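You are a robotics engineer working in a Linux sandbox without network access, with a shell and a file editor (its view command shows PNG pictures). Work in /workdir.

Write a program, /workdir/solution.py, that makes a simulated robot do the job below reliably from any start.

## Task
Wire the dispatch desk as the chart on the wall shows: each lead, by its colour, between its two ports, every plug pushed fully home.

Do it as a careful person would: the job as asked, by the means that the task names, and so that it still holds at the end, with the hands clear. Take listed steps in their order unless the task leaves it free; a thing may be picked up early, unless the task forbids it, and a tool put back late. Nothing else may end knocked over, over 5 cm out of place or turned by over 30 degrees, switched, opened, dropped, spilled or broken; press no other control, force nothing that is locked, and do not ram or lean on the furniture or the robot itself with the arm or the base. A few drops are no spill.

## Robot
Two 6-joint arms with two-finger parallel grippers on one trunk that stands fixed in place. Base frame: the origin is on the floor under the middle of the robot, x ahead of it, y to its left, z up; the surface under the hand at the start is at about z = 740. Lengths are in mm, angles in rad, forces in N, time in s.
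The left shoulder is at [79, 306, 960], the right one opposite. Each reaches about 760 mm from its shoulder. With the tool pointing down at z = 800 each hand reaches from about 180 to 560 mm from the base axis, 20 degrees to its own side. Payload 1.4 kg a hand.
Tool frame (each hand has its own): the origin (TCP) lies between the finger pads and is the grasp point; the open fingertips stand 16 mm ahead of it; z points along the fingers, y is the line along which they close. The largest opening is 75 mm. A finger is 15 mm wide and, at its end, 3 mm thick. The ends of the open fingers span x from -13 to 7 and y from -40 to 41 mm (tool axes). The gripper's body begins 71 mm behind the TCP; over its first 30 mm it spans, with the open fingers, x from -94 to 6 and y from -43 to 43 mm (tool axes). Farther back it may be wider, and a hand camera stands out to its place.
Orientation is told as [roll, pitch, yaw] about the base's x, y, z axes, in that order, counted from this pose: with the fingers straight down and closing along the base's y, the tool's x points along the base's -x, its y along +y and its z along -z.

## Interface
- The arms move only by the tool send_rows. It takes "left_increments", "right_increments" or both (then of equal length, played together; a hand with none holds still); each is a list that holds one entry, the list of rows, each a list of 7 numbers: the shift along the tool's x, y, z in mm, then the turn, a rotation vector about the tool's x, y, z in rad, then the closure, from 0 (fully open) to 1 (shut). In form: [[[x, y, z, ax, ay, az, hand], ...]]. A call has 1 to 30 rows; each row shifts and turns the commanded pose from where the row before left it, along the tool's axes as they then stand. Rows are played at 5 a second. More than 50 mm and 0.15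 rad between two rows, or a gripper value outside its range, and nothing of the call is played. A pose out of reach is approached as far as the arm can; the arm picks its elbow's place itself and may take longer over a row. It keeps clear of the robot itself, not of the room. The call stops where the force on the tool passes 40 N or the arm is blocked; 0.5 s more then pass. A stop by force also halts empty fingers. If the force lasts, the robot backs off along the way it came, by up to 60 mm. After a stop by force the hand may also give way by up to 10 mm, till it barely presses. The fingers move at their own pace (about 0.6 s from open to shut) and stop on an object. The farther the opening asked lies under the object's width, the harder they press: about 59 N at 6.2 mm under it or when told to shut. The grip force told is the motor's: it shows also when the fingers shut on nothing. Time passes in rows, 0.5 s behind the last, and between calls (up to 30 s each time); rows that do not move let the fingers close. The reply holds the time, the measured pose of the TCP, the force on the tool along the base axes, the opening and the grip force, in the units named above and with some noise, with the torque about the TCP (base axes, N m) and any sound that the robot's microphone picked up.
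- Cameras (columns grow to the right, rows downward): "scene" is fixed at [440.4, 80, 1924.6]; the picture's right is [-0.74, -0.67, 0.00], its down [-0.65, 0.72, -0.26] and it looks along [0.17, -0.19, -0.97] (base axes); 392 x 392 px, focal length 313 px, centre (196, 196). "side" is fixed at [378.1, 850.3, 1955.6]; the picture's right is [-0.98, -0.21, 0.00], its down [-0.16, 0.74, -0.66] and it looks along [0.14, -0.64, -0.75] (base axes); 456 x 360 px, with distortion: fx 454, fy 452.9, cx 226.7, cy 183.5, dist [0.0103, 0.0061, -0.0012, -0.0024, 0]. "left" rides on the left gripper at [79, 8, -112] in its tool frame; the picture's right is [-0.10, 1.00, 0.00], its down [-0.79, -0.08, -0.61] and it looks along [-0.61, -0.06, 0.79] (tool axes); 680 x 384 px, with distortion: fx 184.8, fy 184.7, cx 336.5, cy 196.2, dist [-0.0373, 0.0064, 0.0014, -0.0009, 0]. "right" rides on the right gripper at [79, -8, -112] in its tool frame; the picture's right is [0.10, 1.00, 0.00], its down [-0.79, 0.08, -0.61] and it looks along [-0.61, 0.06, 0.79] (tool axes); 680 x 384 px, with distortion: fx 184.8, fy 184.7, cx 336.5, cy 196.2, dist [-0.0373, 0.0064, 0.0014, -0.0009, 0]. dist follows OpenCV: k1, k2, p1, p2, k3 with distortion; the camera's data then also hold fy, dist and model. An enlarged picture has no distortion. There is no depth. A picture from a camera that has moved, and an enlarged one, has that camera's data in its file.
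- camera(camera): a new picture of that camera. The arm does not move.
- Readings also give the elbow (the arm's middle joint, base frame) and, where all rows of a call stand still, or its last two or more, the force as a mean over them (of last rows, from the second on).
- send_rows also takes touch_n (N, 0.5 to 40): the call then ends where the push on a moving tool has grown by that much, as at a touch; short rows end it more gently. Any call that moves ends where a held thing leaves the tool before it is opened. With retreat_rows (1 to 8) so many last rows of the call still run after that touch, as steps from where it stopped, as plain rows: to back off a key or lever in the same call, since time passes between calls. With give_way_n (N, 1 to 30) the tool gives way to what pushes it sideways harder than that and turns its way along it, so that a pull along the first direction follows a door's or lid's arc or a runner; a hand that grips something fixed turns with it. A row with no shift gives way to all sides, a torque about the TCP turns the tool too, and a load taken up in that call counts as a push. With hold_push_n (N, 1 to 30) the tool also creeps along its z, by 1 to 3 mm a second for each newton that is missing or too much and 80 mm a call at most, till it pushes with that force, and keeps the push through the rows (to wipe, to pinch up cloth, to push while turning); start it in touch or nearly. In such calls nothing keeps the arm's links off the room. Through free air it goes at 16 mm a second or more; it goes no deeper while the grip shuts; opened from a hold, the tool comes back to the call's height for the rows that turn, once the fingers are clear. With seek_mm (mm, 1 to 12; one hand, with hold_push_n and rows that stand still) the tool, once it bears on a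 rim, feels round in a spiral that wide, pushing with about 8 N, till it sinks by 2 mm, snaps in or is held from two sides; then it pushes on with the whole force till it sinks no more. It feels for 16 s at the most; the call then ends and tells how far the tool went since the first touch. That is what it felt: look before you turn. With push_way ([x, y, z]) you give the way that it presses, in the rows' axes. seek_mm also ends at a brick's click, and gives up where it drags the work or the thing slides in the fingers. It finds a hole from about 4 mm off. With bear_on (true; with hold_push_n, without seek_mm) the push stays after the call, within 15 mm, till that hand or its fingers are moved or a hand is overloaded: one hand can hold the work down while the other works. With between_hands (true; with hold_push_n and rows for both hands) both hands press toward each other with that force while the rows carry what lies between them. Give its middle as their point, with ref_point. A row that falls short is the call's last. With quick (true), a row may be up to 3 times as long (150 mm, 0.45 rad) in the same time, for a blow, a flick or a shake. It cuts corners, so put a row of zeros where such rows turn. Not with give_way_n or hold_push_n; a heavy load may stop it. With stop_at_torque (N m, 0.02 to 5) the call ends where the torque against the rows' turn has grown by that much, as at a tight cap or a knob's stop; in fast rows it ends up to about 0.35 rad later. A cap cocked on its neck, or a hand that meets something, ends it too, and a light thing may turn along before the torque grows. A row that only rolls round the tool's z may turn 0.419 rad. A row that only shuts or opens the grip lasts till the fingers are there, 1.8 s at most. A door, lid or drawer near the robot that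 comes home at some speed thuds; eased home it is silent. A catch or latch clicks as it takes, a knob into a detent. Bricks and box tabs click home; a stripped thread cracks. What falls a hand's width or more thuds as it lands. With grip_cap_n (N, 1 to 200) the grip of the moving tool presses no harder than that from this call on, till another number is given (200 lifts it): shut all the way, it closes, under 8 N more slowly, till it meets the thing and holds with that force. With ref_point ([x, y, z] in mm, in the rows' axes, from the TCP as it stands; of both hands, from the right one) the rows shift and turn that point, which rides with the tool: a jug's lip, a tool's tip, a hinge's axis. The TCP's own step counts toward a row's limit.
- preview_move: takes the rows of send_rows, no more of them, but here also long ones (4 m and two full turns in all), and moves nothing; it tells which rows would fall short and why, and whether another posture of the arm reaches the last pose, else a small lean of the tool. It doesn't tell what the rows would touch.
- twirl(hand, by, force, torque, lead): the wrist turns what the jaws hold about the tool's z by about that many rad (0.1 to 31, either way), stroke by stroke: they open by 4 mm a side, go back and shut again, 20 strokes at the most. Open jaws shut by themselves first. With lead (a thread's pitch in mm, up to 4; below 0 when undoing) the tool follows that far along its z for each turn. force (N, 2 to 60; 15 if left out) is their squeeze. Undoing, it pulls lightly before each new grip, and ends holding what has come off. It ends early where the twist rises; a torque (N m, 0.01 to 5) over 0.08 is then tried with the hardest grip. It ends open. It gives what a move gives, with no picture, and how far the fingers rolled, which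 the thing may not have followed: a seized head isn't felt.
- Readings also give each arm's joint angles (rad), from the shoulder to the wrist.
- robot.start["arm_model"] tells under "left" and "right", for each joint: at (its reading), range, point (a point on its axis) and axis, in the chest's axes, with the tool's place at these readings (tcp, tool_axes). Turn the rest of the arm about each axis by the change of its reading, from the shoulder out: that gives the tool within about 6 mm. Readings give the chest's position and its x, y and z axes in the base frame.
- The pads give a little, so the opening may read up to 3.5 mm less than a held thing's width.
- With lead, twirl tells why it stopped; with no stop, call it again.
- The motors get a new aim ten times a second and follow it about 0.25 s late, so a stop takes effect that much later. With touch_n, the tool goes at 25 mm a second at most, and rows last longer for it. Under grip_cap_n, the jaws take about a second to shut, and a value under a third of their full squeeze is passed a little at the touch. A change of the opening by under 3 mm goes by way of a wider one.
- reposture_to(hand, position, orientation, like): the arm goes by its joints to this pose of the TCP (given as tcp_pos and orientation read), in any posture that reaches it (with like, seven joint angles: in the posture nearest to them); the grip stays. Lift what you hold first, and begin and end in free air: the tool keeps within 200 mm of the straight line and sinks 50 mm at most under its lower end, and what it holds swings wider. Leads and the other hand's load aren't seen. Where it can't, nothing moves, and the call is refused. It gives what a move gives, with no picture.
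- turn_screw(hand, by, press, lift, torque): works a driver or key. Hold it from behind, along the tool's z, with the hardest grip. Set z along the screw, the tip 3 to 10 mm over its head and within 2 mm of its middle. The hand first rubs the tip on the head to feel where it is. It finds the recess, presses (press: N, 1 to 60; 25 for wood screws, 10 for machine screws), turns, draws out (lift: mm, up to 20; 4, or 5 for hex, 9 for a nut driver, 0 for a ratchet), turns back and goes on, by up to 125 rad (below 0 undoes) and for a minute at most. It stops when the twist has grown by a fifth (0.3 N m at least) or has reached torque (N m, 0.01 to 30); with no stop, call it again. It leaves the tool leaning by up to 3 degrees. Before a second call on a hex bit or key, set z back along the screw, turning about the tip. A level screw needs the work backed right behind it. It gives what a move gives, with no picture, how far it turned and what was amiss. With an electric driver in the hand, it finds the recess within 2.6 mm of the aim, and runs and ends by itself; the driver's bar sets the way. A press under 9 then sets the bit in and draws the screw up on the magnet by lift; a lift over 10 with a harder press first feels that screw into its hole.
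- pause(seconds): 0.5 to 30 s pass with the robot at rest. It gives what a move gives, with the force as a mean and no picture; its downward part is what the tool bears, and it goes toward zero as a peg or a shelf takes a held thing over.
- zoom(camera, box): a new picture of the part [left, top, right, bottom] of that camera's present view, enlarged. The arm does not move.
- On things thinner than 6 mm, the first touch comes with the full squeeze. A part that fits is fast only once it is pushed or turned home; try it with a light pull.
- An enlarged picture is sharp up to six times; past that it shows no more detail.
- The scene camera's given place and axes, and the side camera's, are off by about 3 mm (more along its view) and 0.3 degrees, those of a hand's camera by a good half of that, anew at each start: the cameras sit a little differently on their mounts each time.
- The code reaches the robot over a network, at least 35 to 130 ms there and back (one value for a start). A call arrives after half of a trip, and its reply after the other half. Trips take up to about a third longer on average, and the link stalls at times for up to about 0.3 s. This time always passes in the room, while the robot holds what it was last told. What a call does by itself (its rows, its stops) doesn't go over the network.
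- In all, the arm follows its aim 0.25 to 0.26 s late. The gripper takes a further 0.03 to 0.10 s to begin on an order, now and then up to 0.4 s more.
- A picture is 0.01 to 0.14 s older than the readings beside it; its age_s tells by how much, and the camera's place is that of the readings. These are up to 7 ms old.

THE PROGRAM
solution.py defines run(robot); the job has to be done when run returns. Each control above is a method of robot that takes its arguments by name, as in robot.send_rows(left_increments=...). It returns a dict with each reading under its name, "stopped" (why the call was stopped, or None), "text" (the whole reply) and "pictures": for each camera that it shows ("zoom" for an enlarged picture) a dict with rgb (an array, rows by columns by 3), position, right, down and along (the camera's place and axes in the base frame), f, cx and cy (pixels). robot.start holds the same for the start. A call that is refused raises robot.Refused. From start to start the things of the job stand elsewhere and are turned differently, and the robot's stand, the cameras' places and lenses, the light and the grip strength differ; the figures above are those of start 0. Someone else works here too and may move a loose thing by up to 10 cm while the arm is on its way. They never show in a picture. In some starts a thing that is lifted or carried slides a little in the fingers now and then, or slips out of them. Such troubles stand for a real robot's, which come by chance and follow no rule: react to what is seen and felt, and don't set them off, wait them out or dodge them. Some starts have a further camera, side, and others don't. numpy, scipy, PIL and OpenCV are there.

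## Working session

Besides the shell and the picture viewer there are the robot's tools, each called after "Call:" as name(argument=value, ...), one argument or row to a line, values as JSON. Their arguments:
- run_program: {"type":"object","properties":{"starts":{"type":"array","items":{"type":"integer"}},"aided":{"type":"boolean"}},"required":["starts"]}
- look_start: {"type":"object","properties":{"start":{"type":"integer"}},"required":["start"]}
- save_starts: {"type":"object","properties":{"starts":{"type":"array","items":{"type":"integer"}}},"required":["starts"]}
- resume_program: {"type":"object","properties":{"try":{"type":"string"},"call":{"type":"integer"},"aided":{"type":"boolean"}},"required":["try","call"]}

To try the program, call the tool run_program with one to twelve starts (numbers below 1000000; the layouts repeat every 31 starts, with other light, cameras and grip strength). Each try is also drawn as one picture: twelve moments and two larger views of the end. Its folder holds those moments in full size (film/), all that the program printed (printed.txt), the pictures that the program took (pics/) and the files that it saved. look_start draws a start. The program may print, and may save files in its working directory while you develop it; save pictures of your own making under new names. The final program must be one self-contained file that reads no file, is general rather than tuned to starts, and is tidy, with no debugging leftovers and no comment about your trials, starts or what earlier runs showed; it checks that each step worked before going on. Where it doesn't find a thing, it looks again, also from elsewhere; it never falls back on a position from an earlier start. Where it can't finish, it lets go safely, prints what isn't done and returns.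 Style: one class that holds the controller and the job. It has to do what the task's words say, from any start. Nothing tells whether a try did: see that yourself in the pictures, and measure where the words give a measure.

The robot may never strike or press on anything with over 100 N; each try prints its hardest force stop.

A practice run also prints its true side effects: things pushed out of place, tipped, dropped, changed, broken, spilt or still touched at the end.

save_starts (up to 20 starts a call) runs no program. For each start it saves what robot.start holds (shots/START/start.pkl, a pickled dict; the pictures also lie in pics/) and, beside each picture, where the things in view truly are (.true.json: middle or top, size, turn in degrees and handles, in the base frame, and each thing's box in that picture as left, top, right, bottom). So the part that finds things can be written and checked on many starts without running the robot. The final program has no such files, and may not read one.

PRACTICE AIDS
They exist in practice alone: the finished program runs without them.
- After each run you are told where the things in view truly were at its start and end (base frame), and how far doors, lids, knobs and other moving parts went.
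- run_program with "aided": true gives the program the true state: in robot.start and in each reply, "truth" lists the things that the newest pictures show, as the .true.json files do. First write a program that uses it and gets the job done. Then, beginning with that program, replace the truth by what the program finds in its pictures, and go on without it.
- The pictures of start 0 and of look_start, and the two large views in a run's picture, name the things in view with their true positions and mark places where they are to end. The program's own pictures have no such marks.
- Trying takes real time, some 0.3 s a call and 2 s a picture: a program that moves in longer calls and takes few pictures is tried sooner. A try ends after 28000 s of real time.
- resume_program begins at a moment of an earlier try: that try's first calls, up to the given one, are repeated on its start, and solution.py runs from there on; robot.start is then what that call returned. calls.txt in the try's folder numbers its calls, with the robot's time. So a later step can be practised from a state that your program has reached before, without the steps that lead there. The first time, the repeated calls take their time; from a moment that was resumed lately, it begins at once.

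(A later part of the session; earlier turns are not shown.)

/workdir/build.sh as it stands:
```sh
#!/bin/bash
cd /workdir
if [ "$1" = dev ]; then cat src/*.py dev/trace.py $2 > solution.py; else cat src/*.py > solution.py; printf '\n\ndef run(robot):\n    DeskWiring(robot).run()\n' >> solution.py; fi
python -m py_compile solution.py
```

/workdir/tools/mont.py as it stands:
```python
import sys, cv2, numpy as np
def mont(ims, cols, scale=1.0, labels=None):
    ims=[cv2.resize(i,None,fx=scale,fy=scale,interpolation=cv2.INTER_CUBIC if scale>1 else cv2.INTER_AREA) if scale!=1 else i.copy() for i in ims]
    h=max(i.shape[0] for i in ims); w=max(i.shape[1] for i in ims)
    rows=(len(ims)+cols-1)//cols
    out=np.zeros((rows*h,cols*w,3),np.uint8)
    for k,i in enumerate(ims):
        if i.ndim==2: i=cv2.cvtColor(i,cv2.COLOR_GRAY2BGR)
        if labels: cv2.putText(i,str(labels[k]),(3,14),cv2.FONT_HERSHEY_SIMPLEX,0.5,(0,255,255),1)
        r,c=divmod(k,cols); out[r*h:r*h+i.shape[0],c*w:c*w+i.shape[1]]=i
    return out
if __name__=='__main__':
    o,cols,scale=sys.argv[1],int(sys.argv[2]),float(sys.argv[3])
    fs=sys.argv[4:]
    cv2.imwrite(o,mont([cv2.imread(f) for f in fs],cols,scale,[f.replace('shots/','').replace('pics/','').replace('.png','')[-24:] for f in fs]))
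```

```bash
cd /workdir && cat src/m_core.py
```

```text
# ------------------------------------------------------------------------ the controller and the job

CHART = {"green": (("printer", "USB"), ("computer", "USB 1")),
         "red": (("printer", "24 V"), ("power", "24 V")),
         "black": (("power", "12 V"), ("computer", "12 V")),
         "yellow": (("power", "NET"), ("computer", "NET")),
         "white": (("computer", "USB 2"), ("scale", "USB"))}
LEAN = 40.0  # degrees by which the fingers lean ahead, to stay clear of a front while plugging
GRIP_AT = 18.0  # mm behind its shoulder at which a plug is gripped for that
HOVER = 45.0  # mm above a grasp from where the hand takes a last look
PAD_GIVE = 1.2

ARM_DOUBT = np.radians([2.5] * 6 + [0.8] * 6 + [0.05, 0.1, 0.15, 0.3, 0.3, 0.3])
ARM_SAG = np.radians([0, 0.2, 0.25, 0.35, 0.2, 0])
MOUNT_DOUBT = spread(1.8, 0.2)
SLACK_DOUBT = spread(1.0, 0.3)
DEVICE_DOUBT = np.array([60.0, 60.0, 15.0])


class Setback(Exception):
    """A step did not work out; the job goes on from a new look at the desk."""


class DeskWiring:
    """The controller and the job.

    One Kalman filter holds what the hand cameras tell: each arm's joint errors, each camera's
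    seat on its hand, the slack left over at the present pose, and where the devices stand.
    """

    def __init__(self, robot):
        self.robot = robot
        self.readings = robot.start
        self.heard = ""
        self.state, self.doubt = np.zeros(0), np.zeros((0, 0))
        self.hands = [self.add_hand(name) for name in HANDS]
        self.devices = {name: self.add_unknowns(np.zeros(3), DEVICE_DOUBT) for name in DEVICES}
        self.known = set()
        self.ports = [Record(colour=colour, device=device, label=label, across=across, kind=kind,
                             filled=False, plug_seen=None, setbacks=0)
                      for colour, ends in CHART.items() for device, wanted in ends
                      for label, across, kind in DEVICES[device].ports if label == wanted]
        self.desk = None
        self.desk_colours = {}
        self.scene_shift = np.zeros(3)
        self.failed_grasps = []

    # ---- the filter

    def add_unknowns(self, values, deviations):
        part = np.arange(len(values)) + len(self.state)
        self.state = np.r_[self.state, values]
        self.doubt = np.pad(self.doubt, (0, len(values)))
        self.doubt[part, part] = np.square(deviations)
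        return part

    def add_hand(self, name):
        start = self.robot.start
        hand = Record(name=name, side=1 if name == "left" else -1, lens=start["pictures"][name],
                      arm=build_arm(start["arm_model"][name], np.array(start["chest position"])),
                      errors=self.add_unknowns(np.r_[np.zeros(12), ARM_SAG], ARM_DOUBT),
                      mount=self.add_unknowns(np.zeros(6), MOUNT_DOUBT),
                      slack=self.add_unknowns(np.zeros(6), SLACK_DOUBT),
                      opening=40.0, effort=np.zeros(6), plug=None, parked=False)
        hand.aim = self.read_tool(hand)
        hand.camera = inverse(hand.aim) @ camera_pose(hand.lens)
        return hand

    def read_tool(self, hand):
        rotation = Rotation.from_euler("xyz", self.readings[f"{hand.name}_orientation"]).as_matrix()
        return pose(rotation @ TOOL_DOWN, self.readings[f"{hand.name}_tcp_pos"])

    def read_angles(self, hand):
        return joint_angles(hand.arm, self.read_tool(hand))

    def tool(self, hand, state=None):
        """Where the tool truly is."""
        state = self.state if state is None else state
        angles = self.read_angles(hand)
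        angles = angles + joint_errors(hand.arm, angles, state[hand.errors], hand.effort)
        return nudged(arm_chain(hand.arm, angles)[0], state[hand.slack])

    def angles_for(self, hand, tool):
        """The joint readings at which the tool truly has this pose."""
        true = joint_angles(hand.arm, nudged(tool, -self.state[hand.slack]))
        angles = true
        for _ in range(3):
            angles = true - joint_errors(hand.arm, angles, self.state[hand.errors], hand.effort)
        return angles

    def camera_on_tool(self, hand, state=None):
        return nudged(hand.camera, (self.state if state is None else state)[hand.mount])

    def camera(self, hand, state=None):
        return self.tool(hand, state) @ self.camera_on_tool(hand, state)

    def device(self, name, state=None):
        return flat(*(self.state if state is None else state)[self.devices[name]])

    def revised(self, parts, residual):
        """The filter's state and doubt after a measurement whose residual depends on some parts."""
        used = np.concatenate(parts)
        root = np.linalg.cholesky(self.doubt[np.ix_(used, used)])
        gain = np.linalg.solve(root, self.doubt[used]).T
        count = len(residual(self.state))
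        step, information = solve(lambda x: np.r_[residual(self.state + gain @ x), x],
                                  np.zeros(len(used)), np.full(len(used), 1e-3), 3)
        step, information = solve(lambda x: np.r_[residual(self.state + gain @ x), x],
                                  step, np.full(len(used), 1e-3), 3, count)
        shrink = np.eye(len(used)) - np.linalg.inv(information)
        return self.state + gain @ step, self.doubt - gain @ shrink @ gain.T, step @ step

    def loosen(self, part, deviations):
        self.doubt[part, part] += np.square(deviations)

    def age_slack(self, hand, moved):
        """The slack known at one pose tells less the farther the hand has gone."""
        keep = np.exp(-(np.linalg.norm(moved / spread(150, 40)) + 0.01))
        self.state[hand.slack] *= keep
        self.doubt[hand.slack] *= keep
        self.doubt[:, hand.slack] *= keep
        self.loosen(hand.slack, SLACK_DOUBT * np.sqrt(1 - keep ** 2))

    # ---- pictures

    def enlarged(self, name, pixel, factor):
        size = np.array(self.robot.start["pictures"][name]["rgb"].shape[1::-1])
        half = size / np.clip(factor, 1.2, 6.0) / 2
        middle = np.clip(pixel, half, size - half)
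        box = [int(round(edge)) for edge in (*(middle - half), *(middle + half))]
        return self.robot.zoom(camera=name, box=box)["pictures"]["zoom"]

    def close_view(self, hand, point, width):
        """An enlarged picture that shows about `width` mm around a point."""
        local = apply(inverse(self.camera(hand)), point)
        factor = hand.lens["rgb"].shape[1] * local[2] / (hand.lens["f"] * width)
        return self.enlarged(hand.name, project(hand.lens, local), factor)

    def view(self, name, picture, camera, colour):
        """A picture prepared for finding one colour, with the desk as the measure of its light."""
        desk = desk_colour(picture["rgb"])
        if desk is not None:
            self.desk_colours[name] = desk
        return prepared(picture, camera, colour, self.desk_colours.get(name, DESK_COLOUR * 200))

    def absorb(self, hand, picture, name, marks):
        """Updates the filter from a front's marks, unless it cannot explain them."""
        def residual(state):
            seen = apply(inverse(self.camera(hand, state)) @ self.device(name, state), marks.places)
            return ((project(picture, seen) - marks.pixels) / marks.doubt[:, None]).ravel()

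        state, doubt, surprise = self.revised([hand.errors, hand.mount, hand.slack,
                                               self.devices[name]], residual)
        if surprise > 45 or np.median(np.abs(residual(state))) > 1.6:
            return False
        self.state, self.doubt = state, doubt
        return True

    def discover(self, hand, picture, names):
        """Looks for the fronts of these devices anywhere in a picture; returns those found."""
        camera = self.camera(hand)
        planes = [inverse(camera) @ flat(camera[0, 3] + distance, camera[1, 3], yaw)
                  for distance in np.geomspace(150, 440, 21) for yaw in range(-25, 26, 5)]
        found = []
        for name, (score, guess) in find_fronts(picture, names, planes, (260, 50)).items():
            marks = front_marks(picture, name, guess)
            if score > 0.42 and marks.distinct >= 4:
                seen, part = self.camera(hand) @ marks.pose, self.devices[name]
                before = self.state.copy(), self.doubt.copy()
                self.state[part] = *seen[:2, 3], heading(seen)
                self.doubt[part] = self.doubt[:, part] = 0
                self.loosen(part, DEVICE_DOUBT)
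                if self.absorb(hand, picture, name, marks):
                    found.append(name)
                else:
                    self.state, self.doubt = before
        self.known.update(found)
        return found

    def track(self, hand, picture):
        """Updates the filter from the known fronts in a picture; returns those that it showed."""
        shown = []
        for name in sorted(self.known, key=lambda name: np.linalg.norm(
                self.device(name)[:3, 3] - self.tool(hand)[:3, 3])):
            guess = inverse(self.camera(hand)) @ self.device(name)
            places = apply(guess, on_front(*front_drawing(name, 1)[1][:, :2].T))
            if (inverse(guess)[0, 3] > -30 or pixel_size(picture, guess).max() > 2.0
                    or (in_picture(picture, project(picture, places)) & (places[:, 2] > 40)).sum() < 3):
                continue
            marks = front_marks(picture, name, guess)
            if marks.distinct < 4:
                guess = find_fronts(picture, [name], [guess], (25, 25))[name][1]
                marks = max(marks, front_marks(picture, name, guess), key=lambda found: found.distinct)
            if marks.distinct >= 3 and self.absorb(hand, picture, name, marks):
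                shown.append(name)
        return shown

    # ---- motion

    def play(self, hand, postures):
        """Sends a hand through commanded postures; returns whether all were played."""
        hand.parked = False
        for first in range(0, len(postures), 30):
            rows = []
            for angles in postures[first:first + 30]:
                step = inverse(hand.aim) @ arm_chain(hand.arm, angles)[0]
                shift, spin = step[:3, 3].round(1), turn_vector(step[:3, :3]).round(3)
                rows.append([*map(float, shift), *map(float, spin), float(1 - hand.opening / 75)])
                hand.aim = hand.aim @ pose(turn(spin), shift)
            before = self.read_tool(hand)
            self.readings = self.robot.send_rows(**{f"{hand.name}_increments": [rows]})
            self.heard += self.readings["text"]
            self.age_slack(hand, twist_between(before, self.read_tool(hand)))
            if self.readings["stopped"]:
                hand.aim, hand.effort = self.read_tool(hand), np.zeros(6)
                return False
        return True

    def ramp_to(self, hand, start, goal, pace):
        """Postures from one to another, the tool going `pace` mm a row at most."""
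        twist = twist_between(arm_chain(hand.arm, start)[0], arm_chain(hand.arm, goal)[0])
        count = int(max(np.linalg.norm(twist[:3]) / pace,
                        np.linalg.norm(twist[3:]) / min(0.13, pace / 150))) + 1
        return list(np.linspace(start, goal, count + 1)[1:])

    def command(self, hand, angles, pace=8.0):
        return self.play(hand, self.ramp_to(hand, joint_angles(hand.arm, hand.aim), angles, pace) + [angles])

    def tension(self, hand):
        return joint_angles(hand.arm, hand.aim) - self.read_angles(hand)

    def steer(self, hand, goal, pace=8.0):
        """A short step to a true pose, keeping the tension that carries the joints' friction."""
        if not self.command(hand, self.angles_for(hand, goal) + self.tension(hand), pace):
            raise Setback(f"the {hand.name} arm was stopped")

    def grip(self, hand, opening):
        """Sets the fingers and returns the opening that they came to."""
        hand.opening = opening
        self.play(hand, [joint_angles(hand.arm, hand.aim)] * 4)
        return self.readings[f"{hand.name}_opening"]

    def port_pose(self, port):
        """The pose of a plug that is home in this port."""
        return self.device(port.device) @ pose(None, (0, -port.across, DEVICES[port.device].level))

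    def obstacles(self):
        boxes = [BEAM]
        for name in self.known:
            depth, width, height = DEVICES[name].size
            boxes.append((self.device(name), (0, -width / 2, 0), (depth, width / 2, height)))
        return boxes + [(self.port_pose(port), (-TAIL - 5, -8, -5), (0, 8, 6))
                        for port in self.ports if port.filled]

    def room(self, hand, tool):
        """How far (rad) the arm is from its limits with the tool at this pose."""
        rough = joint_room(hand.arm, joint_angles(hand.arm, tool))
        return rough if abs(rough) > 0.14 else joint_room(hand.arm, self.angles_for(hand, tool))

    def path(self, hand, stops):
        """Postures along straight lines between true poses, the wrist turning as its joints allow."""
        low, high = hand.arm.limits.T + [[0.02], [-0.02]]
        low[2] = 0.3
        ends = [np.clip(self.angles_for(hand, stop), low, high) for stop in stops]
        postures = []
        for first, last in zip(ends, ends[1:]):
            start, goal = (arm_chain(hand.arm, angles)[0][:3, 3] for angles in (first, last))
            count = int(max(np.linalg.norm(goal - start) / 24, np.abs(last - first).max() / 0.1)) + 1
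            for part in np.arange(1, count + 1) / count:
                rotation = arm_chain(hand.arm, first + (last - first) * part)[0][:3, :3]
                postures.append(np.clip(joint_angles(hand.arm, pose(rotation, start + (goal - start) * part)),
                                        low, high))
        return postures

    def free_space(self, hand, postures):
        """The hand's least distance from any obstacle over some postures."""
        shape = hand_shape(round(max(hand.opening, 16)))
        tools = [arm_chain(hand.arm, angles + joint_errors(hand.arm, angles, self.state[hand.errors],
                                                           hand.effort))[0] for angles in postures]
        if hand.plug:
            shape = np.vstack([shape, apply(self.held(hand), corners((13, -TAIL), (-8, 8), -6))])
        return clearance(np.vstack([apply(tool, shape) for tool in tools]), self.obstacles())

    def travel(self, hand, *goals):
        """Takes the tool through true poses, going as high as it must to reach the first."""
        start = self.tool(hand)
        needed = min(15.0, self.free_space(hand, [self.read_angles(hand),
                                                  self.angles_for(hand, goals[0])]) - 3)
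        routes = []
        for height in DESK + np.array([85, 120, 165, 220, 280]):
            over = [shifted(end, UP * max(0, height - end[2, 3])) for end in (start, goals[0])]
            route = self.path(hand, [start, *over, goals[0]])
            routes.append((self.free_space(hand, route), route))
            if routes[-1][0] >= needed:
                break
        postures = [joint_angles(hand.arm, hand.aim)]
        for angles in max(routes, key=lambda each: round(each[0]))[1] + self.path(hand, goals):
            if np.abs(angles - postures[-1]).max() > 0.004:
                postures += self.ramp_to(hand, postures[-1], angles, 30.0 if hand.plug else 45.0)
        played = self.play(hand, postures[1:] + postures[-1:])
        miss = twist_between(hand.aim, self.read_tool(hand))
        if not played or np.linalg.norm(miss[:3]) > 25:
            hand.aim = self.read_tool(hand)
            raise Setback(f"the {hand.name} arm did not get where it was sent")
        hand.aim = nudged(hand.aim, 0.25 * miss)

    def park(self, hand):
        if not hand.parked:
            self.travel(hand, leaning((235, 470 * hand.side, 1000), 40 * hand.side, 0))
            hand.parked = True
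```

```bash
cd /workdir && cat src/n_job.py; cat dev/trace.py; cat tools/fake.py tools/lib.py tools/common.py
```

```text
    # ---- finding the devices and the plugs

    def look_at_front(self, hand, name, yaw):
        """Measures a front from a slant, which also teaches the filter about the arm."""
        front = self.device(name) @ pose(None, (0, 0, DEVICES[name].level))
        for slant in (yaw, yaw / 2, 0):
            tool = leaning(front[:3, 3] + about("z", slant) @ (-115, 0, 80), slant, 35)
            if (self.room(hand, tool) > 0.05
                    and clearance(apply(tool, hand_shape(40)), self.obstacles()) > 15):
                self.travel(hand, tool)
                return name in self.track(hand, self.close_view(hand, front[:3, 3], 320))
        return False

    def search_fronts(self, hand, y, names):
        self.travel(hand, leaning((350, y, DESK + 165), 0, 38))
        picture = self.close_view(hand, apply(self.tool(hand), (-45, 0, 190)), 600)
        shown = self.track(hand, picture)
        return shown + self.discover(hand, picture, [name for name in names if name not in shown])

    def find_devices(self):
        """Each hand scans the row of devices and takes a closer look at those on its side."""
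        for hand in self.hands:
            self.park(hand)
        for attempt, across in enumerate((170, 20, 320, 450)):
            for hand in self.hands:
                missing = [name for name in DEVICES if name not in self.known]
                if missing or attempt == 0:
                    shown = self.search_fronts(hand, across * hand.side, missing)
                    shown.sort(key=lambda name: -hand.side * self.device(name)[1, 3])
                    for name, yaw in zip(shown, (45, -45)):
                        self.look_at_front(hand, name, yaw * hand.side)
                    self.park(hand)

    def survey(self):
        """Maps the desk before the devices from above; returns plugs by colour and kind."""
        for hand in self.hands:
            self.park(hand)
        fronts = np.array([self.device(name)[:2, 3] for name in self.known])
        low = np.round(fronts.min(0) - (300, 230))
        points = desk_points(low, np.round(fronts.max(0) + (40, 150)))
        scene = self.robot.start["pictures"]["scene"]
        camera = shifted(camera_pose(scene), self.scene_shift)
        pixels = project(scene, apply(inverse(camera), points))
        top, tiles = np.zeros(points.shape, np.float32), []
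        for columns in np.array_split(np.arange(points.shape[1]), 3):
            wide = slice(max(columns[0] - 35, 0), columns[-1] + 35)
            first, last = pixels[:, wide].min((0, 1)), pixels[:, wide].max((0, 1))
            picture = self.enlarged("scene", (first + last) / 2, len(scene["rgb"]) / (last - first).max())
            tiles.append((picture, shifted(camera_pose(picture), self.scene_shift), columns, wide))
            view = self.view("scene", *tiles[-1][:2], "black")
            top[:, columns] = sample(view.balanced,
                                     project(picture, apply(inverse(view.camera), points[:, columns])))
        red, _, blue = np.moveaxis(top, -1, 0)
        bare = (np.abs((red - blue) / (red + 0.01) - 0.22) < 0.1) & (red > 0.45)
        edge = np.argmax(bare.mean(1) > 0.5)
        free = np.ones(bare.shape, bool)
        for name in self.known:
            depth, width, _ = DEVICES[name].size
            local = apply(inverse(self.device(name)), points)
            free &= (local[..., 0] < -4) | (np.abs(local[..., 1]) > width / 2 + 8)
        free[:edge] = False
        self.desk = Record(low=low, edge=low[0] + edge, front=fronts[:, 0].min(),
                           leads={colour: (likeness(top, colour) * free).astype(np.float32) for colour in CHART},
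                           room=ndimage.distance_transform_edt(ndimage.median_filter(bare, 3) & free))
        plugs = {(port.colour, port.kind): [] for port in self.open_ports()}
        for picture, camera, columns, wide in tiles:
            allowed = free & np.isin(np.arange(free.shape[1]), columns)
            for colour, kind in plugs:
                plugs[colour, kind] += find_lying(self.view("scene", picture, camera, colour), kind,
                                                  points[:, wide], allowed[:, wide])
        return plugs

    def search_by_hand(self):
        """Looks over the desk with the hand cameras, for plugs that are hidden from above."""
        plugs = {(port.colour, port.kind): [] for port in self.open_ports()}
        points = desk_points(self.desk.low, self.desk.low + self.desk.room.shape)
        allowed = points[..., 0] > self.desk.edge
        for hand in self.hands:
            hand.opening = 75.0
            for y in np.linspace(*points[0, [0, -1], 1], 9)[1::2]:
                if y * hand.side >= 0:
                    self.travel(hand, leaning((self.desk.front - 90, y, DESK + 190), 0, 8))
                    picture = self.close_view(hand, (self.desk.front - 100, y, DESK), 520)
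                    self.track(hand, picture)
                    for colour, kind in plugs:
                        view = self.view(hand.name, picture, self.camera(hand), colour)
                        plugs[colour, kind] += find_lying(view, kind, points, allowed)
            self.park(hand)
        return plugs

    def on_map(self, image, points):
        return sample(image.astype(np.float32), (np.atleast_2d(points)[None, :, :2] - self.desk.low)[..., ::-1])[0]

    # ---- planning

    def open_ports(self):
        return [port for port in self.ports
                if not port.filled and port.device in self.known and port.setbacks < 8]

    def partner(self, port):
        return next(other for other in self.ports if other.colour == port.colour and other is not port)

    def assign(self, plugs):
        """Pairs the open ports with the plugs that are to go into them."""
        def misfit(port, plug):
            place = middle_of(plug.pose)
            cost = 300 * (1 - plug.merit) + 0.0002 * (place[1] - self.port_pose(port)[1, 3]) ** 2 / 4
            if port.plug_seen is not None:
                cost += 0.5 * min(np.linalg.norm(place - port.plug_seen), 120)
            return cost + 25 * sum(same_plug(plug.pose, old.plug) for old in self.failed_grasps if old.phantom)

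        pairs = []
        for colour in CHART:
            options = [[(port, plug) for plug in plugs[colour, port.kind]]
                       for port in self.open_ports() if port.colour == colour]
            choices = [[pair] for pairs_of_port in options for pair in pairs_of_port]
            if len(options) == 2:
                choices += [[one, other] for one in options[0] for other in options[1]
                            if not same_plug(one[1].pose, other[1].pose)]
            pairs += min(choices, key=lambda choice: sum(misfit(*pair) - 250 for pair in choice), default=[])
        return pairs

    def can_plug(self, hand, port, tool_on_plug):
        """Whether a hand that holds a plug like this reaches the port and stays clear of the device."""
        home = self.port_pose(port) @ tool_on_plug
        before = self.port_pose(port) @ pose(None, (-45, 0, 15)) @ tool_on_plug
        return (self.room(hand, home) > 0.12 and self.room(hand, before) > 0.05
                and clearance(apply(home, hand_shape(16)), self.obstacles()) > 0.5)

    def can_grasp(self, hand, tool):
        """The joint room of a grasp, and how near the hand comes to things on its way down."""
        room = min(self.room(hand, tool), self.room(hand, shifted(tool, UP * HOVER)))
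        if room < 0.04:
            return room, -1.0
        shape = apply(tool, hand_shape(28))
        return room, clearance(np.vstack([shape + UP * rise for rise in range(0, 80, 10)]), self.obstacles())

    def clutter(self, colour, plug, at):
        """How much of other leads lies where the fingers would grip, from 0 to 1."""
        half = PLUGS[plug.kind].width / 2
        spots = corners(np.arange(-8, 9) - at, np.arange(-half - 9, half + 9.1), 0)
        others = sum(lead for name, lead in self.desk.leads.items() if name != colour)
        own = self.on_map(self.desk.leads[colour], apply(plug.pose, spots)) * (np.abs(spots[:, 1]) > half + 3)
        return min(1.0, 4 * np.mean(self.on_map(others, apply(plug.pose, spots)) + own))

    def best_grasp(self, port, plug):
        """The best way to take a plug: fit for plugging if that can be had, else for laying it aside."""
        level = lying(plug.kind, *middle_of(plug.pose)[:2], heading(plug.pose))
        clutter = {at: self.clutter(port.colour, plug, at) for at in (GRIP_AT, 23, 14, 7)}
        options = []
        for hand, lean, yaw, at in product(self.hands, (LEAN, 20, 0, -20), (0, 180), clutter):
            on_plug = grasp_on(plug.kind, yaw, lean, at)
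            room, space = self.can_grasp(hand, level @ on_plug)
            if room < 0.04 or space < -6:
                continue
            direct = lean == LEAN and yaw == 0 and at >= GRIP_AT and self.can_plug(hand, port, on_plug)
            way = (hand.name, lean, yaw, at)
            cost = (abs(at - GRIP_AT) * 4 + 330 * clutter[at] if direct else
                    100 + abs(at - 14) + abs(lean - 10) / 2 + yaw / 3 + 150 * clutter[at])
            cost += 200 * max(0, 0.15 - room) + 9 * max(0, 14 - space)
            cost += sum(15 * sum(np.equal(way, old.way, dtype=object)) for old in self.failed_grasps
                        if same_plug(level, old.plug))
            options.append(Record(hand=hand, way=way, plug=level, cost=cost, phantom=False))
        return min(options, key=lambda grasp: grasp.cost, default=None)

    def next_step(self, plugs):
        """Chooses the next port and grasp: a lead that is begun first, then those near the devices."""
        pairs, steps = self.assign(plugs), []
        for port, plug in pairs:
            grasp = self.best_grasp(port, plug)
            if grasp:
                ends = np.array([middle_of(other.pose) for each, other in pairs if each.colour == port.colour])
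                pieces = ndimage.label(self.desk.leads[port.colour] > 0.4, np.ones((3, 3)))[0]
                covered = np.ptp(self.on_map(pieces, ends)) > 0
                begun = self.partner(port).filled or port.plug_seen is not None
                steps.append((0.5 * grasp.cost + self.desk.front - ends[:, 0].mean() + 70 * covered
                              - 250 * begun + 60 * port.setbacks, port, grasp))
        return min(steps, key=lambda step: step[0], default=(0, None, None))[1:]

    def resting_place(self, hand, port):
        """Where to lay the held plug so that a hand can take it for plugging."""
        on_plug, here = inverse(self.held(hand)), self.tool(hand) @ self.held(hand)
        wanted = grasp_on(port.kind, 0, LEAN, GRIP_AT)
        before = apply(self.port_pose(port), (-130, 0, 0))[:2]
        spots = corners(np.arange(self.desk.edge + 60, self.desk.front - 85, 12),
                        np.arange(60, self.desk.room.shape[1] - 60, 12) + self.desk.low[1], 0)[:, :2]
        others = sum(lead for name, lead in self.desk.leads.items() if name != port.colour) > 0.5
        others |= ndimage.binary_opening(self.desk.room == 0, np.ones((25, 25)))
        room = self.on_map(ndimage.distance_transform_edt(~others), spots)
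        costs = (0.4 * np.linalg.norm(spots - here[:2, 3], axis=1) + 0.5 * np.linalg.norm(spots - before, axis=1)
                 + 6 * np.maximum(0, 36 - room))
        if self.partner(port).filled:
            anchor = apply(self.port_pose(self.partner(port)), (-TAIL - 30, 0, 0))[:2]
            slack = max(np.linalg.norm(place - anchor) for place in (middle_of(here)[:2], before))
            costs += 8 * np.maximum(0, np.linalg.norm(spots - anchor, axis=1) - max(slack - 30, 150))
        options = []
        for index, yaw in product(np.argsort(costs)[:240:3], range(-120, 121, 20)):
            spot = lying(port.kind, *spots[index], yaw)
            if self.can_grasp(hand, spot @ on_plug)[1] < 12:
                continue
            ease = max([self.room(taker, spot @ wanted) for taker in self.hands
                        if self.room(taker, self.port_pose(port) @ wanted) > 0.12], default=0)
            ease -= max(0, 15 - clearance(apply(spot @ wanted, hand_shape(28)), self.obstacles())) / 30
            options.append((costs[index] + 0.3 * abs(wrap(yaw - heading(here))) + 0.2 * abs(yaw)
                            + 400 * max(0, 0.4 - ease), spot))
        return min(options, key=lambda option: option[0], default=(0, None))[1]

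    # ---- taking a plug and laying it down

    def held(self, hand):
        """The held plug's pose in the tool's frame."""
        return self.camera_on_tool(hand) @ hand.plug.in_camera

    def check_hold(self, hand):
        if abs(self.readings[f"{hand.name}_opening"] - hand.plug.width) > 2.0:
            hand.plug = None
            raise Setback("the plug slipped out of the fingers")

    def look_at_lying(self, hand, colour, kinds, guess):
        picture = self.close_view(hand, middle_of(guess), 150)
        view = self.view(hand.name, picture, self.camera(hand), colour)
        return max((fit_lying(view, kind, [lying(kind, *middle_of(guess)[:2], heading(guess) + yaw)
                                           for yaw in range(-24, 25, 6)], grid((26, 1.3), (26, 1.3), (0, 1)))
                    for kind in kinds), key=lambda fit: fit.merit)

    def take(self, port, grasp):
        """Grips a plug and lifts it; returns the port that this plug turns out to be for."""
        hand, (_, lean, yaw, at) = grasp.hand, grasp.way
        ports = {each.kind: each for each in (self.partner(port), port) if not each.filled}
        hand.opening = 50.0
        self.travel(hand, shifted(grasp.plug @ grasp_on(port.kind, yaw, lean, at), UP * HOVER))
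        plug = self.look_at_lying(hand, port.colour, ports, grasp.plug)
        if plug.merit < 0.6:
            grasp.phantom = True
            raise Setback(f"the {port.colour} plug is not where it was seen")
        middle = middle_of(plug.pose)
        offset = middle - middle_of(grasp.plug)
        if np.linalg.norm(offset) < 20:
            self.scene_shift[:2] += 0.4 * offset[:2]
        level = flat(*middle[:2], heading(plug.pose), middle[2]) @ pose(None, (BODY / 2, 0, 0))
        tool = level @ grasp_on(plug.kind, yaw, lean, at)
        if self.room(hand, tool) < 0.01:
            raise Setback(f"the {port.colour} plug lies out of the wrist's reach")
        hand.opening = PLUGS[plug.kind].width + 12
        self.steer(hand, shifted(tool, UP * 22))
        self.steer(hand, shifted(tool, UP * 14))
        for rise in (3, -1.5, -3.5, -5.5):
            self.steer(hand, shifted(tool, UP * rise))
            if self.tool(hand)[2, 3] > tool[2, 3] + rise + (1.3 if rise < 0 else 3.0):
                break
        for _ in range(2):
            width = self.grip(hand, 0.0)
            kind = min(ports, key=lambda each: abs(PLUGS[each].width - PAD_GIVE - width))
            if width < PLUGS[kind].width + 0.4:
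                break
< truncated lines 257-279 >
...      for start in [prior] + [guess for _, guess in guesses]), key=lambda each: each.quality)
        if fit.quality > 0.65:
            plug.in_camera = inverse(self.camera(hand)) @ fit.pose
        return fit.quality

    def let_go(self, hand):
        """Opens the fingers a little and draws them back."""
        hand.plug, hand.effort = None, np.zeros(6)
        self.grip(hand, min(self.readings[f"{hand.name}_opening"] + 12, 40.0))
        tool = self.tool(hand)
        self.command(hand, self.angles_for(hand, shifted(tool, UP * 25 - tool[:3, 2] * 20)), 10.0)

    def lay_down(self, hand, port):
        spot = self.resting_place(hand, port)
        if spot is None:
            here = self.tool(hand) @ self.held(hand)
            spot = lying(port.kind, *middle_of(here)[:2], heading(here))
        tool = spot @ inverse(self.held(hand))
        self.travel(hand, shifted(tool, UP * 14))
        self.check_hold(hand)
        self.steer(hand, shifted(tool, UP * 6))
        self.steer(hand, shifted(tool, -UP))
        self.let_go(hand)
        port.plug_seen = middle_of(spot)

    # ---- plugging

    def tip(self, hand, port):
        """Where the held plug's tip is: how deep in the port, and how far left of it and above it."""
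        return apply(inverse(self.port_pose(port)) @ self.tool(hand) @ self.held(hand),
                     (PLUGS[port.kind].tip[0], 0, 0))

    def tool_at(self, hand, port, tip):
        """The tool's pose that holds the plug square to its port, with the tip at this place."""
        return (self.port_pose(port) @ pose(None, np.subtract(tip, (PLUGS[port.kind].tip[0], 0, 0)))
                @ inverse(self.held(hand)))

    def look_at_port(self, hand, port, width):
        """Measures the port's front; returns the picture."""
        picture = self.close_view(hand, apply(self.port_pose(port), (0, 0.2 * port.across, -3)), width)
        if port.device not in self.track(hand, picture):
            self.loosen(self.devices[port.device], (12, 12, 6))
            if port.device not in self.track(hand, picture):
                raise Setback(f"the {port.device} is not where it was")
        return picture

    def bring(self, hand, port):
        """Carries the plug to a little before its port."""
        toward = 0.0
        if self.partner(port).filled:
            toward = np.clip(apply(inverse(self.port_pose(port)),
                                   self.port_pose(self.partner(port))[:3, 3])[1] / 12, -30, 30)
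        self.travel(hand, self.tool_at(hand, port, (-55, toward, 35)))
        self.check_hold(hand)
        self.loosen(self.devices[port.device], (1, 1, 0.5))
        self.look_at_port(hand, port, 240)
        self.steer(hand, self.tool_at(hand, port, (-28, 0, 8)), 12.0)

    def aim(self, hand, port, offset):
        """Moves the tip up to the mouth of the port, always forward so that friction stays one way."""
        self.steer(hand, self.tool_at(hand, port, (-16, *offset)))
        self.steer(hand, self.tool_at(hand, port, (-9, *offset)))
        self.check_hold(hand)
        self.look_at_port(hand, port, 140)
        for depth in (-6, -4, -3, -2.5, -2.2, -2, -2):
            self.steer(hand, self.tool_at(hand, port, (depth, *offset)))
            if depth > -4 and np.abs(self.tip(hand, port)[1:] - offset).max() < 0.45:
                break

    def press(self, hand, port, tip, force, tension):
        """Pushes along the port's axis; the soft joints are wound up so that the plug stays square."""
        goal = self.tool_at(hand, port, tip)
        hand.effort = joint_torques(hand.arm, joint_angles(hand.arm, goal),
                                    force * self.port_pose(port)[:3, 0], self.held(hand)[:3, 3])
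        return self.command(hand, self.angles_for(hand, goal) + tension + hand.effort / STIFFNESS, 12.0)

    def push_home(self, hand, port, offset):
        """Feeds the plug in with growing force; returns whether it snapped home."""
        tension, length = self.tension(hand), PLUGS[port.kind].tip[0]
        force, self.heard = 0.0, ""
        for _ in range(30):
            depth = self.tip(hand, port)[0]
            if "snap" in self.heard or depth > length + 4 or force > 14:
                break
            if not self.press(hand, port, (depth + 1.5, *offset), force, tension):
                break
            if self.tip(hand, port)[0] < depth + 0.6:
                force += 1.5
        self.press(hand, port, self.tip(hand, port), 0.0, np.zeros(6))
        return "snap" in self.heard

    def plug_in(self, hand, port):
        self.bring(hand, port)
        for offset in ((0, 0), (0, 0), (0, 1.3), (0, -1.3), (1.3, 0), (-1.3, 0)):
            self.aim(hand, port, offset)
            home = self.push_home(hand, port, offset)
            self.loosen(self.devices[port.device], (2, 1.5, 1))
            if home:
                port.filled = True
                self.let_go(hand)
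                return
            self.back_out(hand, port)
            self.measure_hold(hand)
        raise Setback(f"the {port.colour} plug did not go into the {port.device}")

    def back_out(self, hand, port):
        force = 0.0
        for _ in range(16):
            tip = self.tip(hand, port)
            if tip[0] < -4:
                break
            self.press(hand, port, tip - (4, 0, 0), force, np.zeros(6))
            force = force - 1.5 if self.tip(hand, port)[0] > tip[0] - 1 else force / 2
            if force < -8:
                break
        hand.effort = np.zeros(6)
        self.command(hand, self.angles_for(hand, self.tool_at(hand, port, (-24, 0, 3))))
        self.check_hold(hand)

    # ---- the job

    def handle(self, port, grasp):
        """Takes one plug, and plugs it in or lays it where it can be taken for that."""
        hand = grasp.hand
        try:
            port = self.take(port, grasp)
            if grasp.way[1:3] == (LEAN, 0) and self.can_plug(hand, port, inverse(self.held(hand))):
                self.measure_hold(hand)
                self.plug_in(hand, port)
            else:
                self.lay_down(hand, port)
        except Setback as setback:
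            print(f"Setback: {setback}.")
            port.setbacks += 1
            self.failed_grasps.append(grasp)
            if hand.plug:
                self.lay_down(hand, port)
            else:
                self.let_go(hand)

    def run(self):
        self.find_devices()
        for _ in range(45):
            if not self.open_ports():
                break
            port, grasp = self.next_step(self.survey())
            if not port:
                port, grasp = self.next_step(self.search_by_hand())
            if not port:
                break
            self.handle(port, grasp)
        for hand in self.hands:
            self.park(hand)
        for port in self.ports:
            if not port.filled:
                print(f"Not done: the {port.colour} lead is not in the {port.device}'s {port.label} port.")


import pickle, time, traceback
np.set_printoptions(precision=2,suppress=True,linewidth=200)
def extra(st): return [l for l in st['text'].split('\n') if not l.startswith(('left_','right_','t:','chest','left joints','right joints','stops so far'))]
def show(T): return np.r_[T[:3,3],np.degrees(turn_vector(T[:3,:3]))]
class Proxy:
    def __init__(s,r): s.r=r; s.start=r.start; s.Refused=r.Refused; s.n=0; s.truth=None
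    def __getattr__(s,k):
        def call(**kw):
            s.n+=1; out=getattr(s.r,k)(**kw); s.truth=out.get('truth',s.truth); return out
        return call
class Traced(DeskWiring):
    def __init__(s,robot):
        super().__init__(Proxy(robot)); s.f=open('trace.txt','w'); s.log=[]; s.moves=[]; s.stack=[]
    def say(s,*a): print(f"[{s.robot.n} {s.readings['t']:.0f}]"+' '*len(s.stack),*a,file=s.f,flush=True)
    def true_plug(s,h,colour=None):
        colour=colour or h.plug.colour
        T=[t for t in s.robot.truth or [] if t['name']==colour+' plug']
        if not T: return ''
        t=min(T,key=lambda t:np.linalg.norm(t['centre']-s.tool(h)[:3,3]))
        return f"TRUE {t['centre']} yaw {wrap(t['yaw']+90)} tilt {t['tilt']} "+' '.join(f"{d['name'].split()[-1]} {d['centre'][:2]} {wrap(d['yaw']+90)}" for d in s.robot.truth if d['name'].split()[-1] in ('printer','scale','computer') and 'yaw' in d)
    def enlarged(s,name,pixel,factor):
        p=super().enlarged(name,pixel,factor); h={h.name:h for h in s.hands}.get(name)
        s.log.append(dict(n=s.robot.n,name=name,stack=list(s.stack),picture={k:v for k,v in p.items() if k!='rgb'},png=cv2.imencode('.png',p['rgb'])[1].tobytes(),truth=s.robot.truth,state=s.state.copy(),
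            camera=s.camera(h) if h else None,tool=s.tool(h) if h else None,plug=dict(vars(h.plug)) if h and h.plug else None,readings={k:v for k,v in s.readings.items() if k not in('pictures','truth','arm_model')},desk=s.desk_colours.get(name),
            port=dict(vars(s.port)) if getattr(s,'port',None) else None,guess=getattr(s,'guess',None),filled=[p.filled for p in s.ports],shift=s.scene_shift.copy()))
        return p
    def play(s,h,postures):
        ok=super().play(h,postures); e=extra(s.readings)
        s.moves.append((s.robot.n,h.name,list(s.stack),joint_angles(h.arm,h.aim),s.read_angles(h),s.readings[h.name+'_wrist_force'],len(postures)))
        if e: s.say('!',e)
        return ok
def hook(name,before=None,after=None):
    if not hasattr(DeskWiring,name): return
    def f(s,*a,**k):
        if before: s.say(name,*before(s,*a))
        s.stack.append(name); t=time.process_time()
        try: r=getattr(DeskWiring,name)(s,*a,**k)
        except Setback as e:
            if not getattr(e,'said',0): s.say('SETBACK',e); e.said=1
            raise
        finally: s.stack.pop()
        if after: s.say(name,'->',*after(s,r,*a),f'cpu {time.process_time()-t:.1f}' if time.process_time()-t>1 else '')
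        return r
    setattr(Traced,name,f)
def _h(s,p,g):
    s.port=p; s.guess=g.plug; return (p.colour,p.device,p.label,g.way,round(g.cost),middle_of(g.plug).round(),round(heading(g.plug)))
brief=lambda r:' '.join(f"{c}/{k}:"+','.join(f"({middle_of(f.pose)[0]:.0f} {middle_of(f.pose)[1]:.0f} {heading(f.pose):.0f} m{f.merit:.2f})" for f in v) for (c,k),v in r.items())
force=lambda s,h:s.readings[h.name+'_wrist_force']
heldtip=lambda s,h: show(leaning((0,0,0),0,LEAN)@s.held(h)@pose(None,(0,0,0)))
hook('handle',_h)
hook('discover',None,lambda s,r,*a:(r,))
hook('find_devices',None,lambda s,r:[(n,s.state[p].round(1)) for n,p in s.devices.items()]+[np.degrees(s.state[h.errors[:6]]) for h in s.hands])
hook('survey',None,lambda s,r:(brief(r),s.scene_shift))
hook('search_by_hand',None,lambda s,r:(brief(r),))
hook('look_at_lying',None,lambda s,r,h,c,*a:(r.kind,round(r.merit,2),show(r.pose@pose(None,((PLUGS[r.kind].tip[0]-38)/2,0,0))),s.true_plug(h,c)))
hook('grip',None,lambda s,r,h,o:(round(o,1),r,'z',round(apply(s.tool(h),FINGERTIP)[:,2].min()-DESK,1),force(s,h)))
hook('measure_hold',lambda s,h,*a:(heldtip(s,h),),lambda s,r,h,*a:(round(r,2),heldtip(s,h)))
hook('look_at_port',None,lambda s,r,h,p,*a:(s.tip(h,p) if h.plug else '',s.state[s.devices[p.device]],s.true_plug(h,p.colour)))
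hook('aim',None,lambda s,r,h,p,o:(o,s.tip(h,p),force(s,h)))
hook('press',None,lambda s,r,h,p,tip,F,*a:(f'F {F:.1f}',s.tip(h,p),show(inverse(s.port_pose(p))@s.tool(h)@s.held(h))[3:],force(s,h),s.true_plug(h)))
hook('push_home',None,lambda s,r,*a:(r,))
hook('resting_place',None,lambda s,r,*a:(None,) if r is None else (middle_of(r).round(),round(heading(r))))
for n in ('take','bring','back_out','lay_down','let_go','travel','steer'): hook(n)
def run(robot):
    J=Traced(robot)
    try: J.run()
    except Exception: J.say(traceback.format_exc()); print(traceback.format_exc()[-600:])
    finally: pickle.dump((J.log,J.moves,{k:v for k,v in robot.start.items()}),open('log.pkl','wb'))
# dry run of planning on saved survey pictures
from lib import *
exec(open('/workdir/dev/trace.py').read())
s=int(sys.argv[1]); st,out=pickle.load(open(f'runs/008_start{s}/log.pkl','rb'))
class R:
    start=st; Refused=Exception; k=0
    def zoom(s,camera,box):
        c=(np.array(box[:2])+box[2:])/2; sc=st['pictures']['scene']
        ray=np.r_[(c-196)/sc['f'],1]
        return {'pictures':{'zoom':min((o[2] for o in out[:3]),key=lambda p:np.abs(project(p,ray*1000)-196).max())}}
os.chdir('/tmp'); J=Traced(R()); J.f=sys.stdout
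for h,o in zip(J.hands,out[3:5]):
    J.readings=o[1]; J.track(h,o[2]); J.discover(h,o[2],[n for n in DEVICES if n not in J.known]); h.parked=True
pl=J.survey(); t=time.time()
for port,plug in J.assign(pl):
    g=J.best_grasp(port,plug); print(port.colour,port.device,middle_of(plug.pose).round(),g and (g.way,round(g.cost)))
    if g and g.cost>100:
        h=g.hand; T=g.plug@grasp_on(port.kind,g.way[2],g.way[1],g.way[3]); F=arm_chain(h.arm,J.angles_for(h,T))[0]
        J.readings=dict(J.readings); J.readings[h.name+'_tcp_pos']=F[:3,3]; J.readings[h.name+'_orientation']=Rotation.from_matrix(F[:3,:3]@TOOL_DOWN.T).as_euler('xyz')
        h.plug=Record(in_camera=inverse(J.camera(h))@g.plug); J.resting_place(h,port); h.plug=None
t=time.time(); p,g=J.next_step(pl); print(p.colour,p.device,time.time()-t)
from common import *
import time,os
for f in sorted(glob.glob('/workdir/src/*.py')): pass
exec(''.join(open(f).read() for f in sorted(glob.glob('/workdir/src/*.py'))))
def draw_plug(im,p,kind,G,col=(255,0,255),k=1):
    pl,n,sc=plug_outline(p,kind,G)
    for u in project(p,apply(G,pl)): cv2.circle(im,tuple(np.int32(np.round(((u+.5)*k-.5)*16))),12,col,-1,cv2.LINE_AA,4)
    u=project(p,apply(G,[PLUGS[kind].tip[0],0,0])); cv2.drawMarker(im,tuple(np.int32((u+.5)*k)),col,cv2.MARKER_CROSS,8)
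import json,glob,pickle,numpy as np,cv2,sys
sys.path.insert(0,'/workdir/tools'); sys.path.insert(0,'/workdir')
from mont import mont
np.set_printoptions(precision=3,suppress=True,linewidth=170)
def loadpic(f):
    f=f.replace('.png','').replace('.json','')
    p=json.load(open(f+'.json'))
    for k in ('position','right','down','along'): p[k]=np.array(p[k])
    p['rgb']=cv2.imread(f+'.png')[:,:,::-1].copy()
    return p
def proj(p,X):
    d=np.asarray(X,float)-p['position']
    z=d@p['along']; x=d@p['right']/z; y=d@p['down']/z
    if 'dist' in p:
        k1,k2,p1,p2,k3=p['dist']; r2=x*x+y*y
        g=1+k1*r2+k2*r2*r2+k3*r2**3
        x,y=x*g+2*p1*x*y+p2*(r2+2*x*x), y*g+p1*(r2+2*y*y)+2*p2*x*y
    return np.stack([p['cx']+p['f']*x,p['cy']+p.get('fy',p['f'])*y],-1)
def rect(p,O,U,V,w,h):
    i,j=np.meshgrid(np.arange(w),np.arange(h))
    X=np.array(O)+i[...,None]*np.array(U)+j[...,None]*np.array(V)
    uv=(proj(p,X)-0.5).astype(np.float32)
    return cv2.remap(p['rgb'],uv[...,0],uv[...,1],cv2.INTER_CUBIC)
def truth(s):
    T={}
    for f in glob.glob(f'/workdir/shots/{s}/pics/*.true.json'):
        for t in json.load(open(f))['things']:
            T[(t['name'],tuple(t['centre']))]=t
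    return list(T.values())
def start(s): return pickle.load(open(f'/workdir/shots/{s}/start.pkl','rb'))
```

```bash
cd /workdir && sed -n 250,285p src/n_job.py; ls runs shots | head -80; cat shots/0/pics/000_scene.true.json | head -80
```

```text
            if self.tool(hand)[2, 3] > tool[2, 3] + rise + (1.3 if rise < 0 else 3.0):
                break
        for _ in range(2):
            width = self.grip(hand, 0.0)
            kind = min(ports, key=lambda each: abs(PLUGS[each].width - PAD_GIVE - width))
            if width < PLUGS[kind].width + 0.4:
                break
            self.grip(hand, width + 8)
            self.steer(hand, shifted(self.tool(hand), UP * 7))
        if abs(PLUGS[kind].width - PAD_GIVE - width) > 1.6:
            raise Setback(f"the fingers did not close on the {port.colour} plug")
        gripped = self.tool(hand) @ inverse(grasp_on(kind, yaw, lean, at))
        gripped[2, 3] = middle[2]
        hand.plug = Record(colour=port.colour, kind=kind, width=width,
                           in_camera=inverse(self.camera(hand)) @ gripped)
        self.command(hand, self.angles_for(hand, shifted(tool, UP * HOVER)), 12.0)
        self.check_hold(hand)
        return ports[kind]

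    def measure_hold(self, hand, picture=None):
        """Fits the plug between the fingers; keeps the fit if it is good, and returns its quality."""
        plug, prior = hand.plug, self.camera(hand) @ hand.plug.in_camera
        picture = picture or self.close_view(hand, middle_of(prior), 75)
        view = self.view(hand.name, picture, self.camera(hand), plug.colour)
        pivot = pose(None, (-GRIP_AT, 0, 0))
        guesses = search_plug(view, plug.kind, [prior @ pivot @ pose(about("y", pitch)) @ inverse(pivot)
                                                for pitch in range(-16, 13, 4)],
                              grid((6, 3), (4, 0.8), (5, 0.8)) @ prior[:3, :3].T, 4)
        fit = max((fit_plug(view, plug.kind, start, prior, spread([4, 3, 3], [1, 5, 1]), True)
                   for start in [prior] + [guess for _, guess in guesses]), key=lambda each: each.quality)
        if fit.quality > 0.65:
            plug.in_camera = inverse(self.camera(hand)) @ fit.pose
        return fit.quality

    def let_go(self, hand):
        """Opens the fingers a little and draws them back."""
runs:
003_start0
004_start0
005_start0
006_start0
007_start0
008_start1
008_start2
008_start3
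008_start4
008_start5
008_start6
009_start5
010_start1
010_start2

shots:
0
1
10
11
12
13
14
15
16
17
18
19
2
20
21
22
23
24
25
26
27
28
29
3
30
4
5
6
7
8
9
{"time_s": 0.0, "things": [{"name": "white lead", "centre": [298.0, -57.0, 743.0], "corners": [[287.0, 66.0, 745.0], [310.0, -181.0, 745.0], [310.0, -181.0, 745.0], [287.0, 66.0, 745.0]], "top_z": 745.0, "box": [232, 251, 270, 307]}, {"name": "white plug", "centre": [285.0, 87.0, 745.0], "size": [17.0, 10.0, 47.0], "yaw": 5.0, "tilt": 90, "foot_top_z": [740.0, 750.0], "box": [223, 306, 232, 319]}, {"name": "white plug", "centre": [311.0, -201.0, 745.0], "size": [14.0, 10.0, 44.0], "yaw": -175.0, "tilt": 90, "foot_top_z": [740.0, 750.0], "box": [269, 241, 277, 251]}, {"name": "red lead", "centre": [338.0, -163.0, 743.0], "corners": [[319.0, -316.0, 746.0], [319.0, -316.0, 746.0], [358.0, -10.0, 746.0], [358.0, -10.0, 746.0]], "top_z": 746.0, "box": [231, 222, 291, 276]}, {"name": "red plug", "centre": [360.0, 12.0, 746.0], "size": [12.0, 12.0, 48.0], "yaw": -7.0, "tilt": 90, "foot_top_z": [739.0, 753.0], "box": [221, 276, 231, 285]}, {"name": "red plug", "centre": [317.0, -337.0, 746.0], "size": [12.0, 12.0, 48.0], "yaw": 173.0, "tilt": 90, "foot_top_z": [739.0, 753.0], "box": [290, 214, 299, 222]}, {"name": "yellow lead", "centre": [463.0, -180.0, 743.0], "corners": [[454.0, -56.0, 746.0], [473.0, -304.0, 746.0], [473.0, -304.0, 746.0], [454.0, -56.0, 746.0]], "top_z": 746.0, "box": [219, 198, 257, 249]}, {"name": "yellow plug", "centre": [452.0, -33.0, 746.0], "size": [14.0, 12.0, 51.0], "yaw": 4.0, "tilt": 90, "foot_top_z": [740.0, 752.0], "box": [210, 248, 220, 260]}, {"name": "yellow plug", "centre": [475.0, -327.0, 746.0], "size": [14.0, 12.0, 51.0], "yaw": -176.0, "tilt": 90, "foot_top_z": [740.0, 752.0], "box":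 [257, 187, 266, 199]}, {"name": "black lead", "centre": [371.0, -199.0, 744.0], "corners": [[300.0, -58.0, 747.0], [386.0, -357.0, 746.0], [386.0, -357.0, 746.0], [300.0, -58.0, 747.0]], "top_z": 747.0, "box": [249, 203, 284, 277]}, {"name": "black plug", "centre": [284.0, -44.0, 746.0], "size": [12.0, 12.0, 48.0], "yaw": 50.0, "tilt": 88, "foot_top_z": [738.0, 755.0], "box": [250, 277, 255, 290]}, {"name": "black plug", "centre": [385.0, -379.0, 746.0], "size": [12.0, 12.0, 48.0], "yaw": 177.0, "tilt": 90, "foot_top_z": [738.0, 754.0]}, {"name": "green lead", "centre": [430.0, -157.0, 742.0], "corners": [[402.0, 70.0, 745.0], [457.0, -385.0, 745.0], [457.0, -385.0, 745.0], [402.0, 70.0, 745.0]], "top_z": 745.0, "box": [207, 186, 274, 285]}, {"name": "green plug", "centre": [399.0, 90.0, 745.0], "size": [14.0, 10.0, 44.0], "yaw": 7.0, "tilt": 90, "foot_top_z": [740.0, 750.0], "box": [199, 284, 208, 295]}, {"name": "green plug", "centre": [460.0, -406.0, 745.0], "size": [17.0, 10.0, 47.0], "yaw": -173.0, "tilt": 90, "foot_top_z": [740.0, 750.0], "box": [273, 176, 281, 186]}, {"name": "brown order box left inner wall", "centre": [395.0, -480.0, 741.0], "handles": [[395.0, -464.0, 741.0]], "moves": "turns", "axis": [1.0, 0.0, 0.0], "pivot": [395.0, -504.0, 741.0], "now": -0.0, "shut_open": [90.0, 0.0], "box": [289, 168, 308, 186]}]}
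```

View /workdir/start0/pics/000_scene.png

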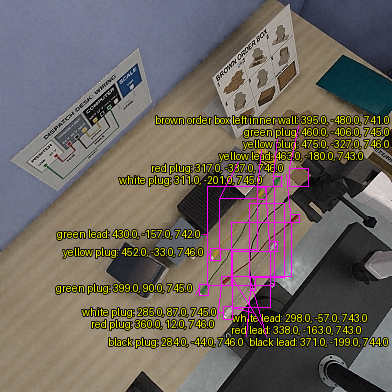

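```bash
cd /workdir && ./build.sh dev && echo ok
```

```text
ok
```

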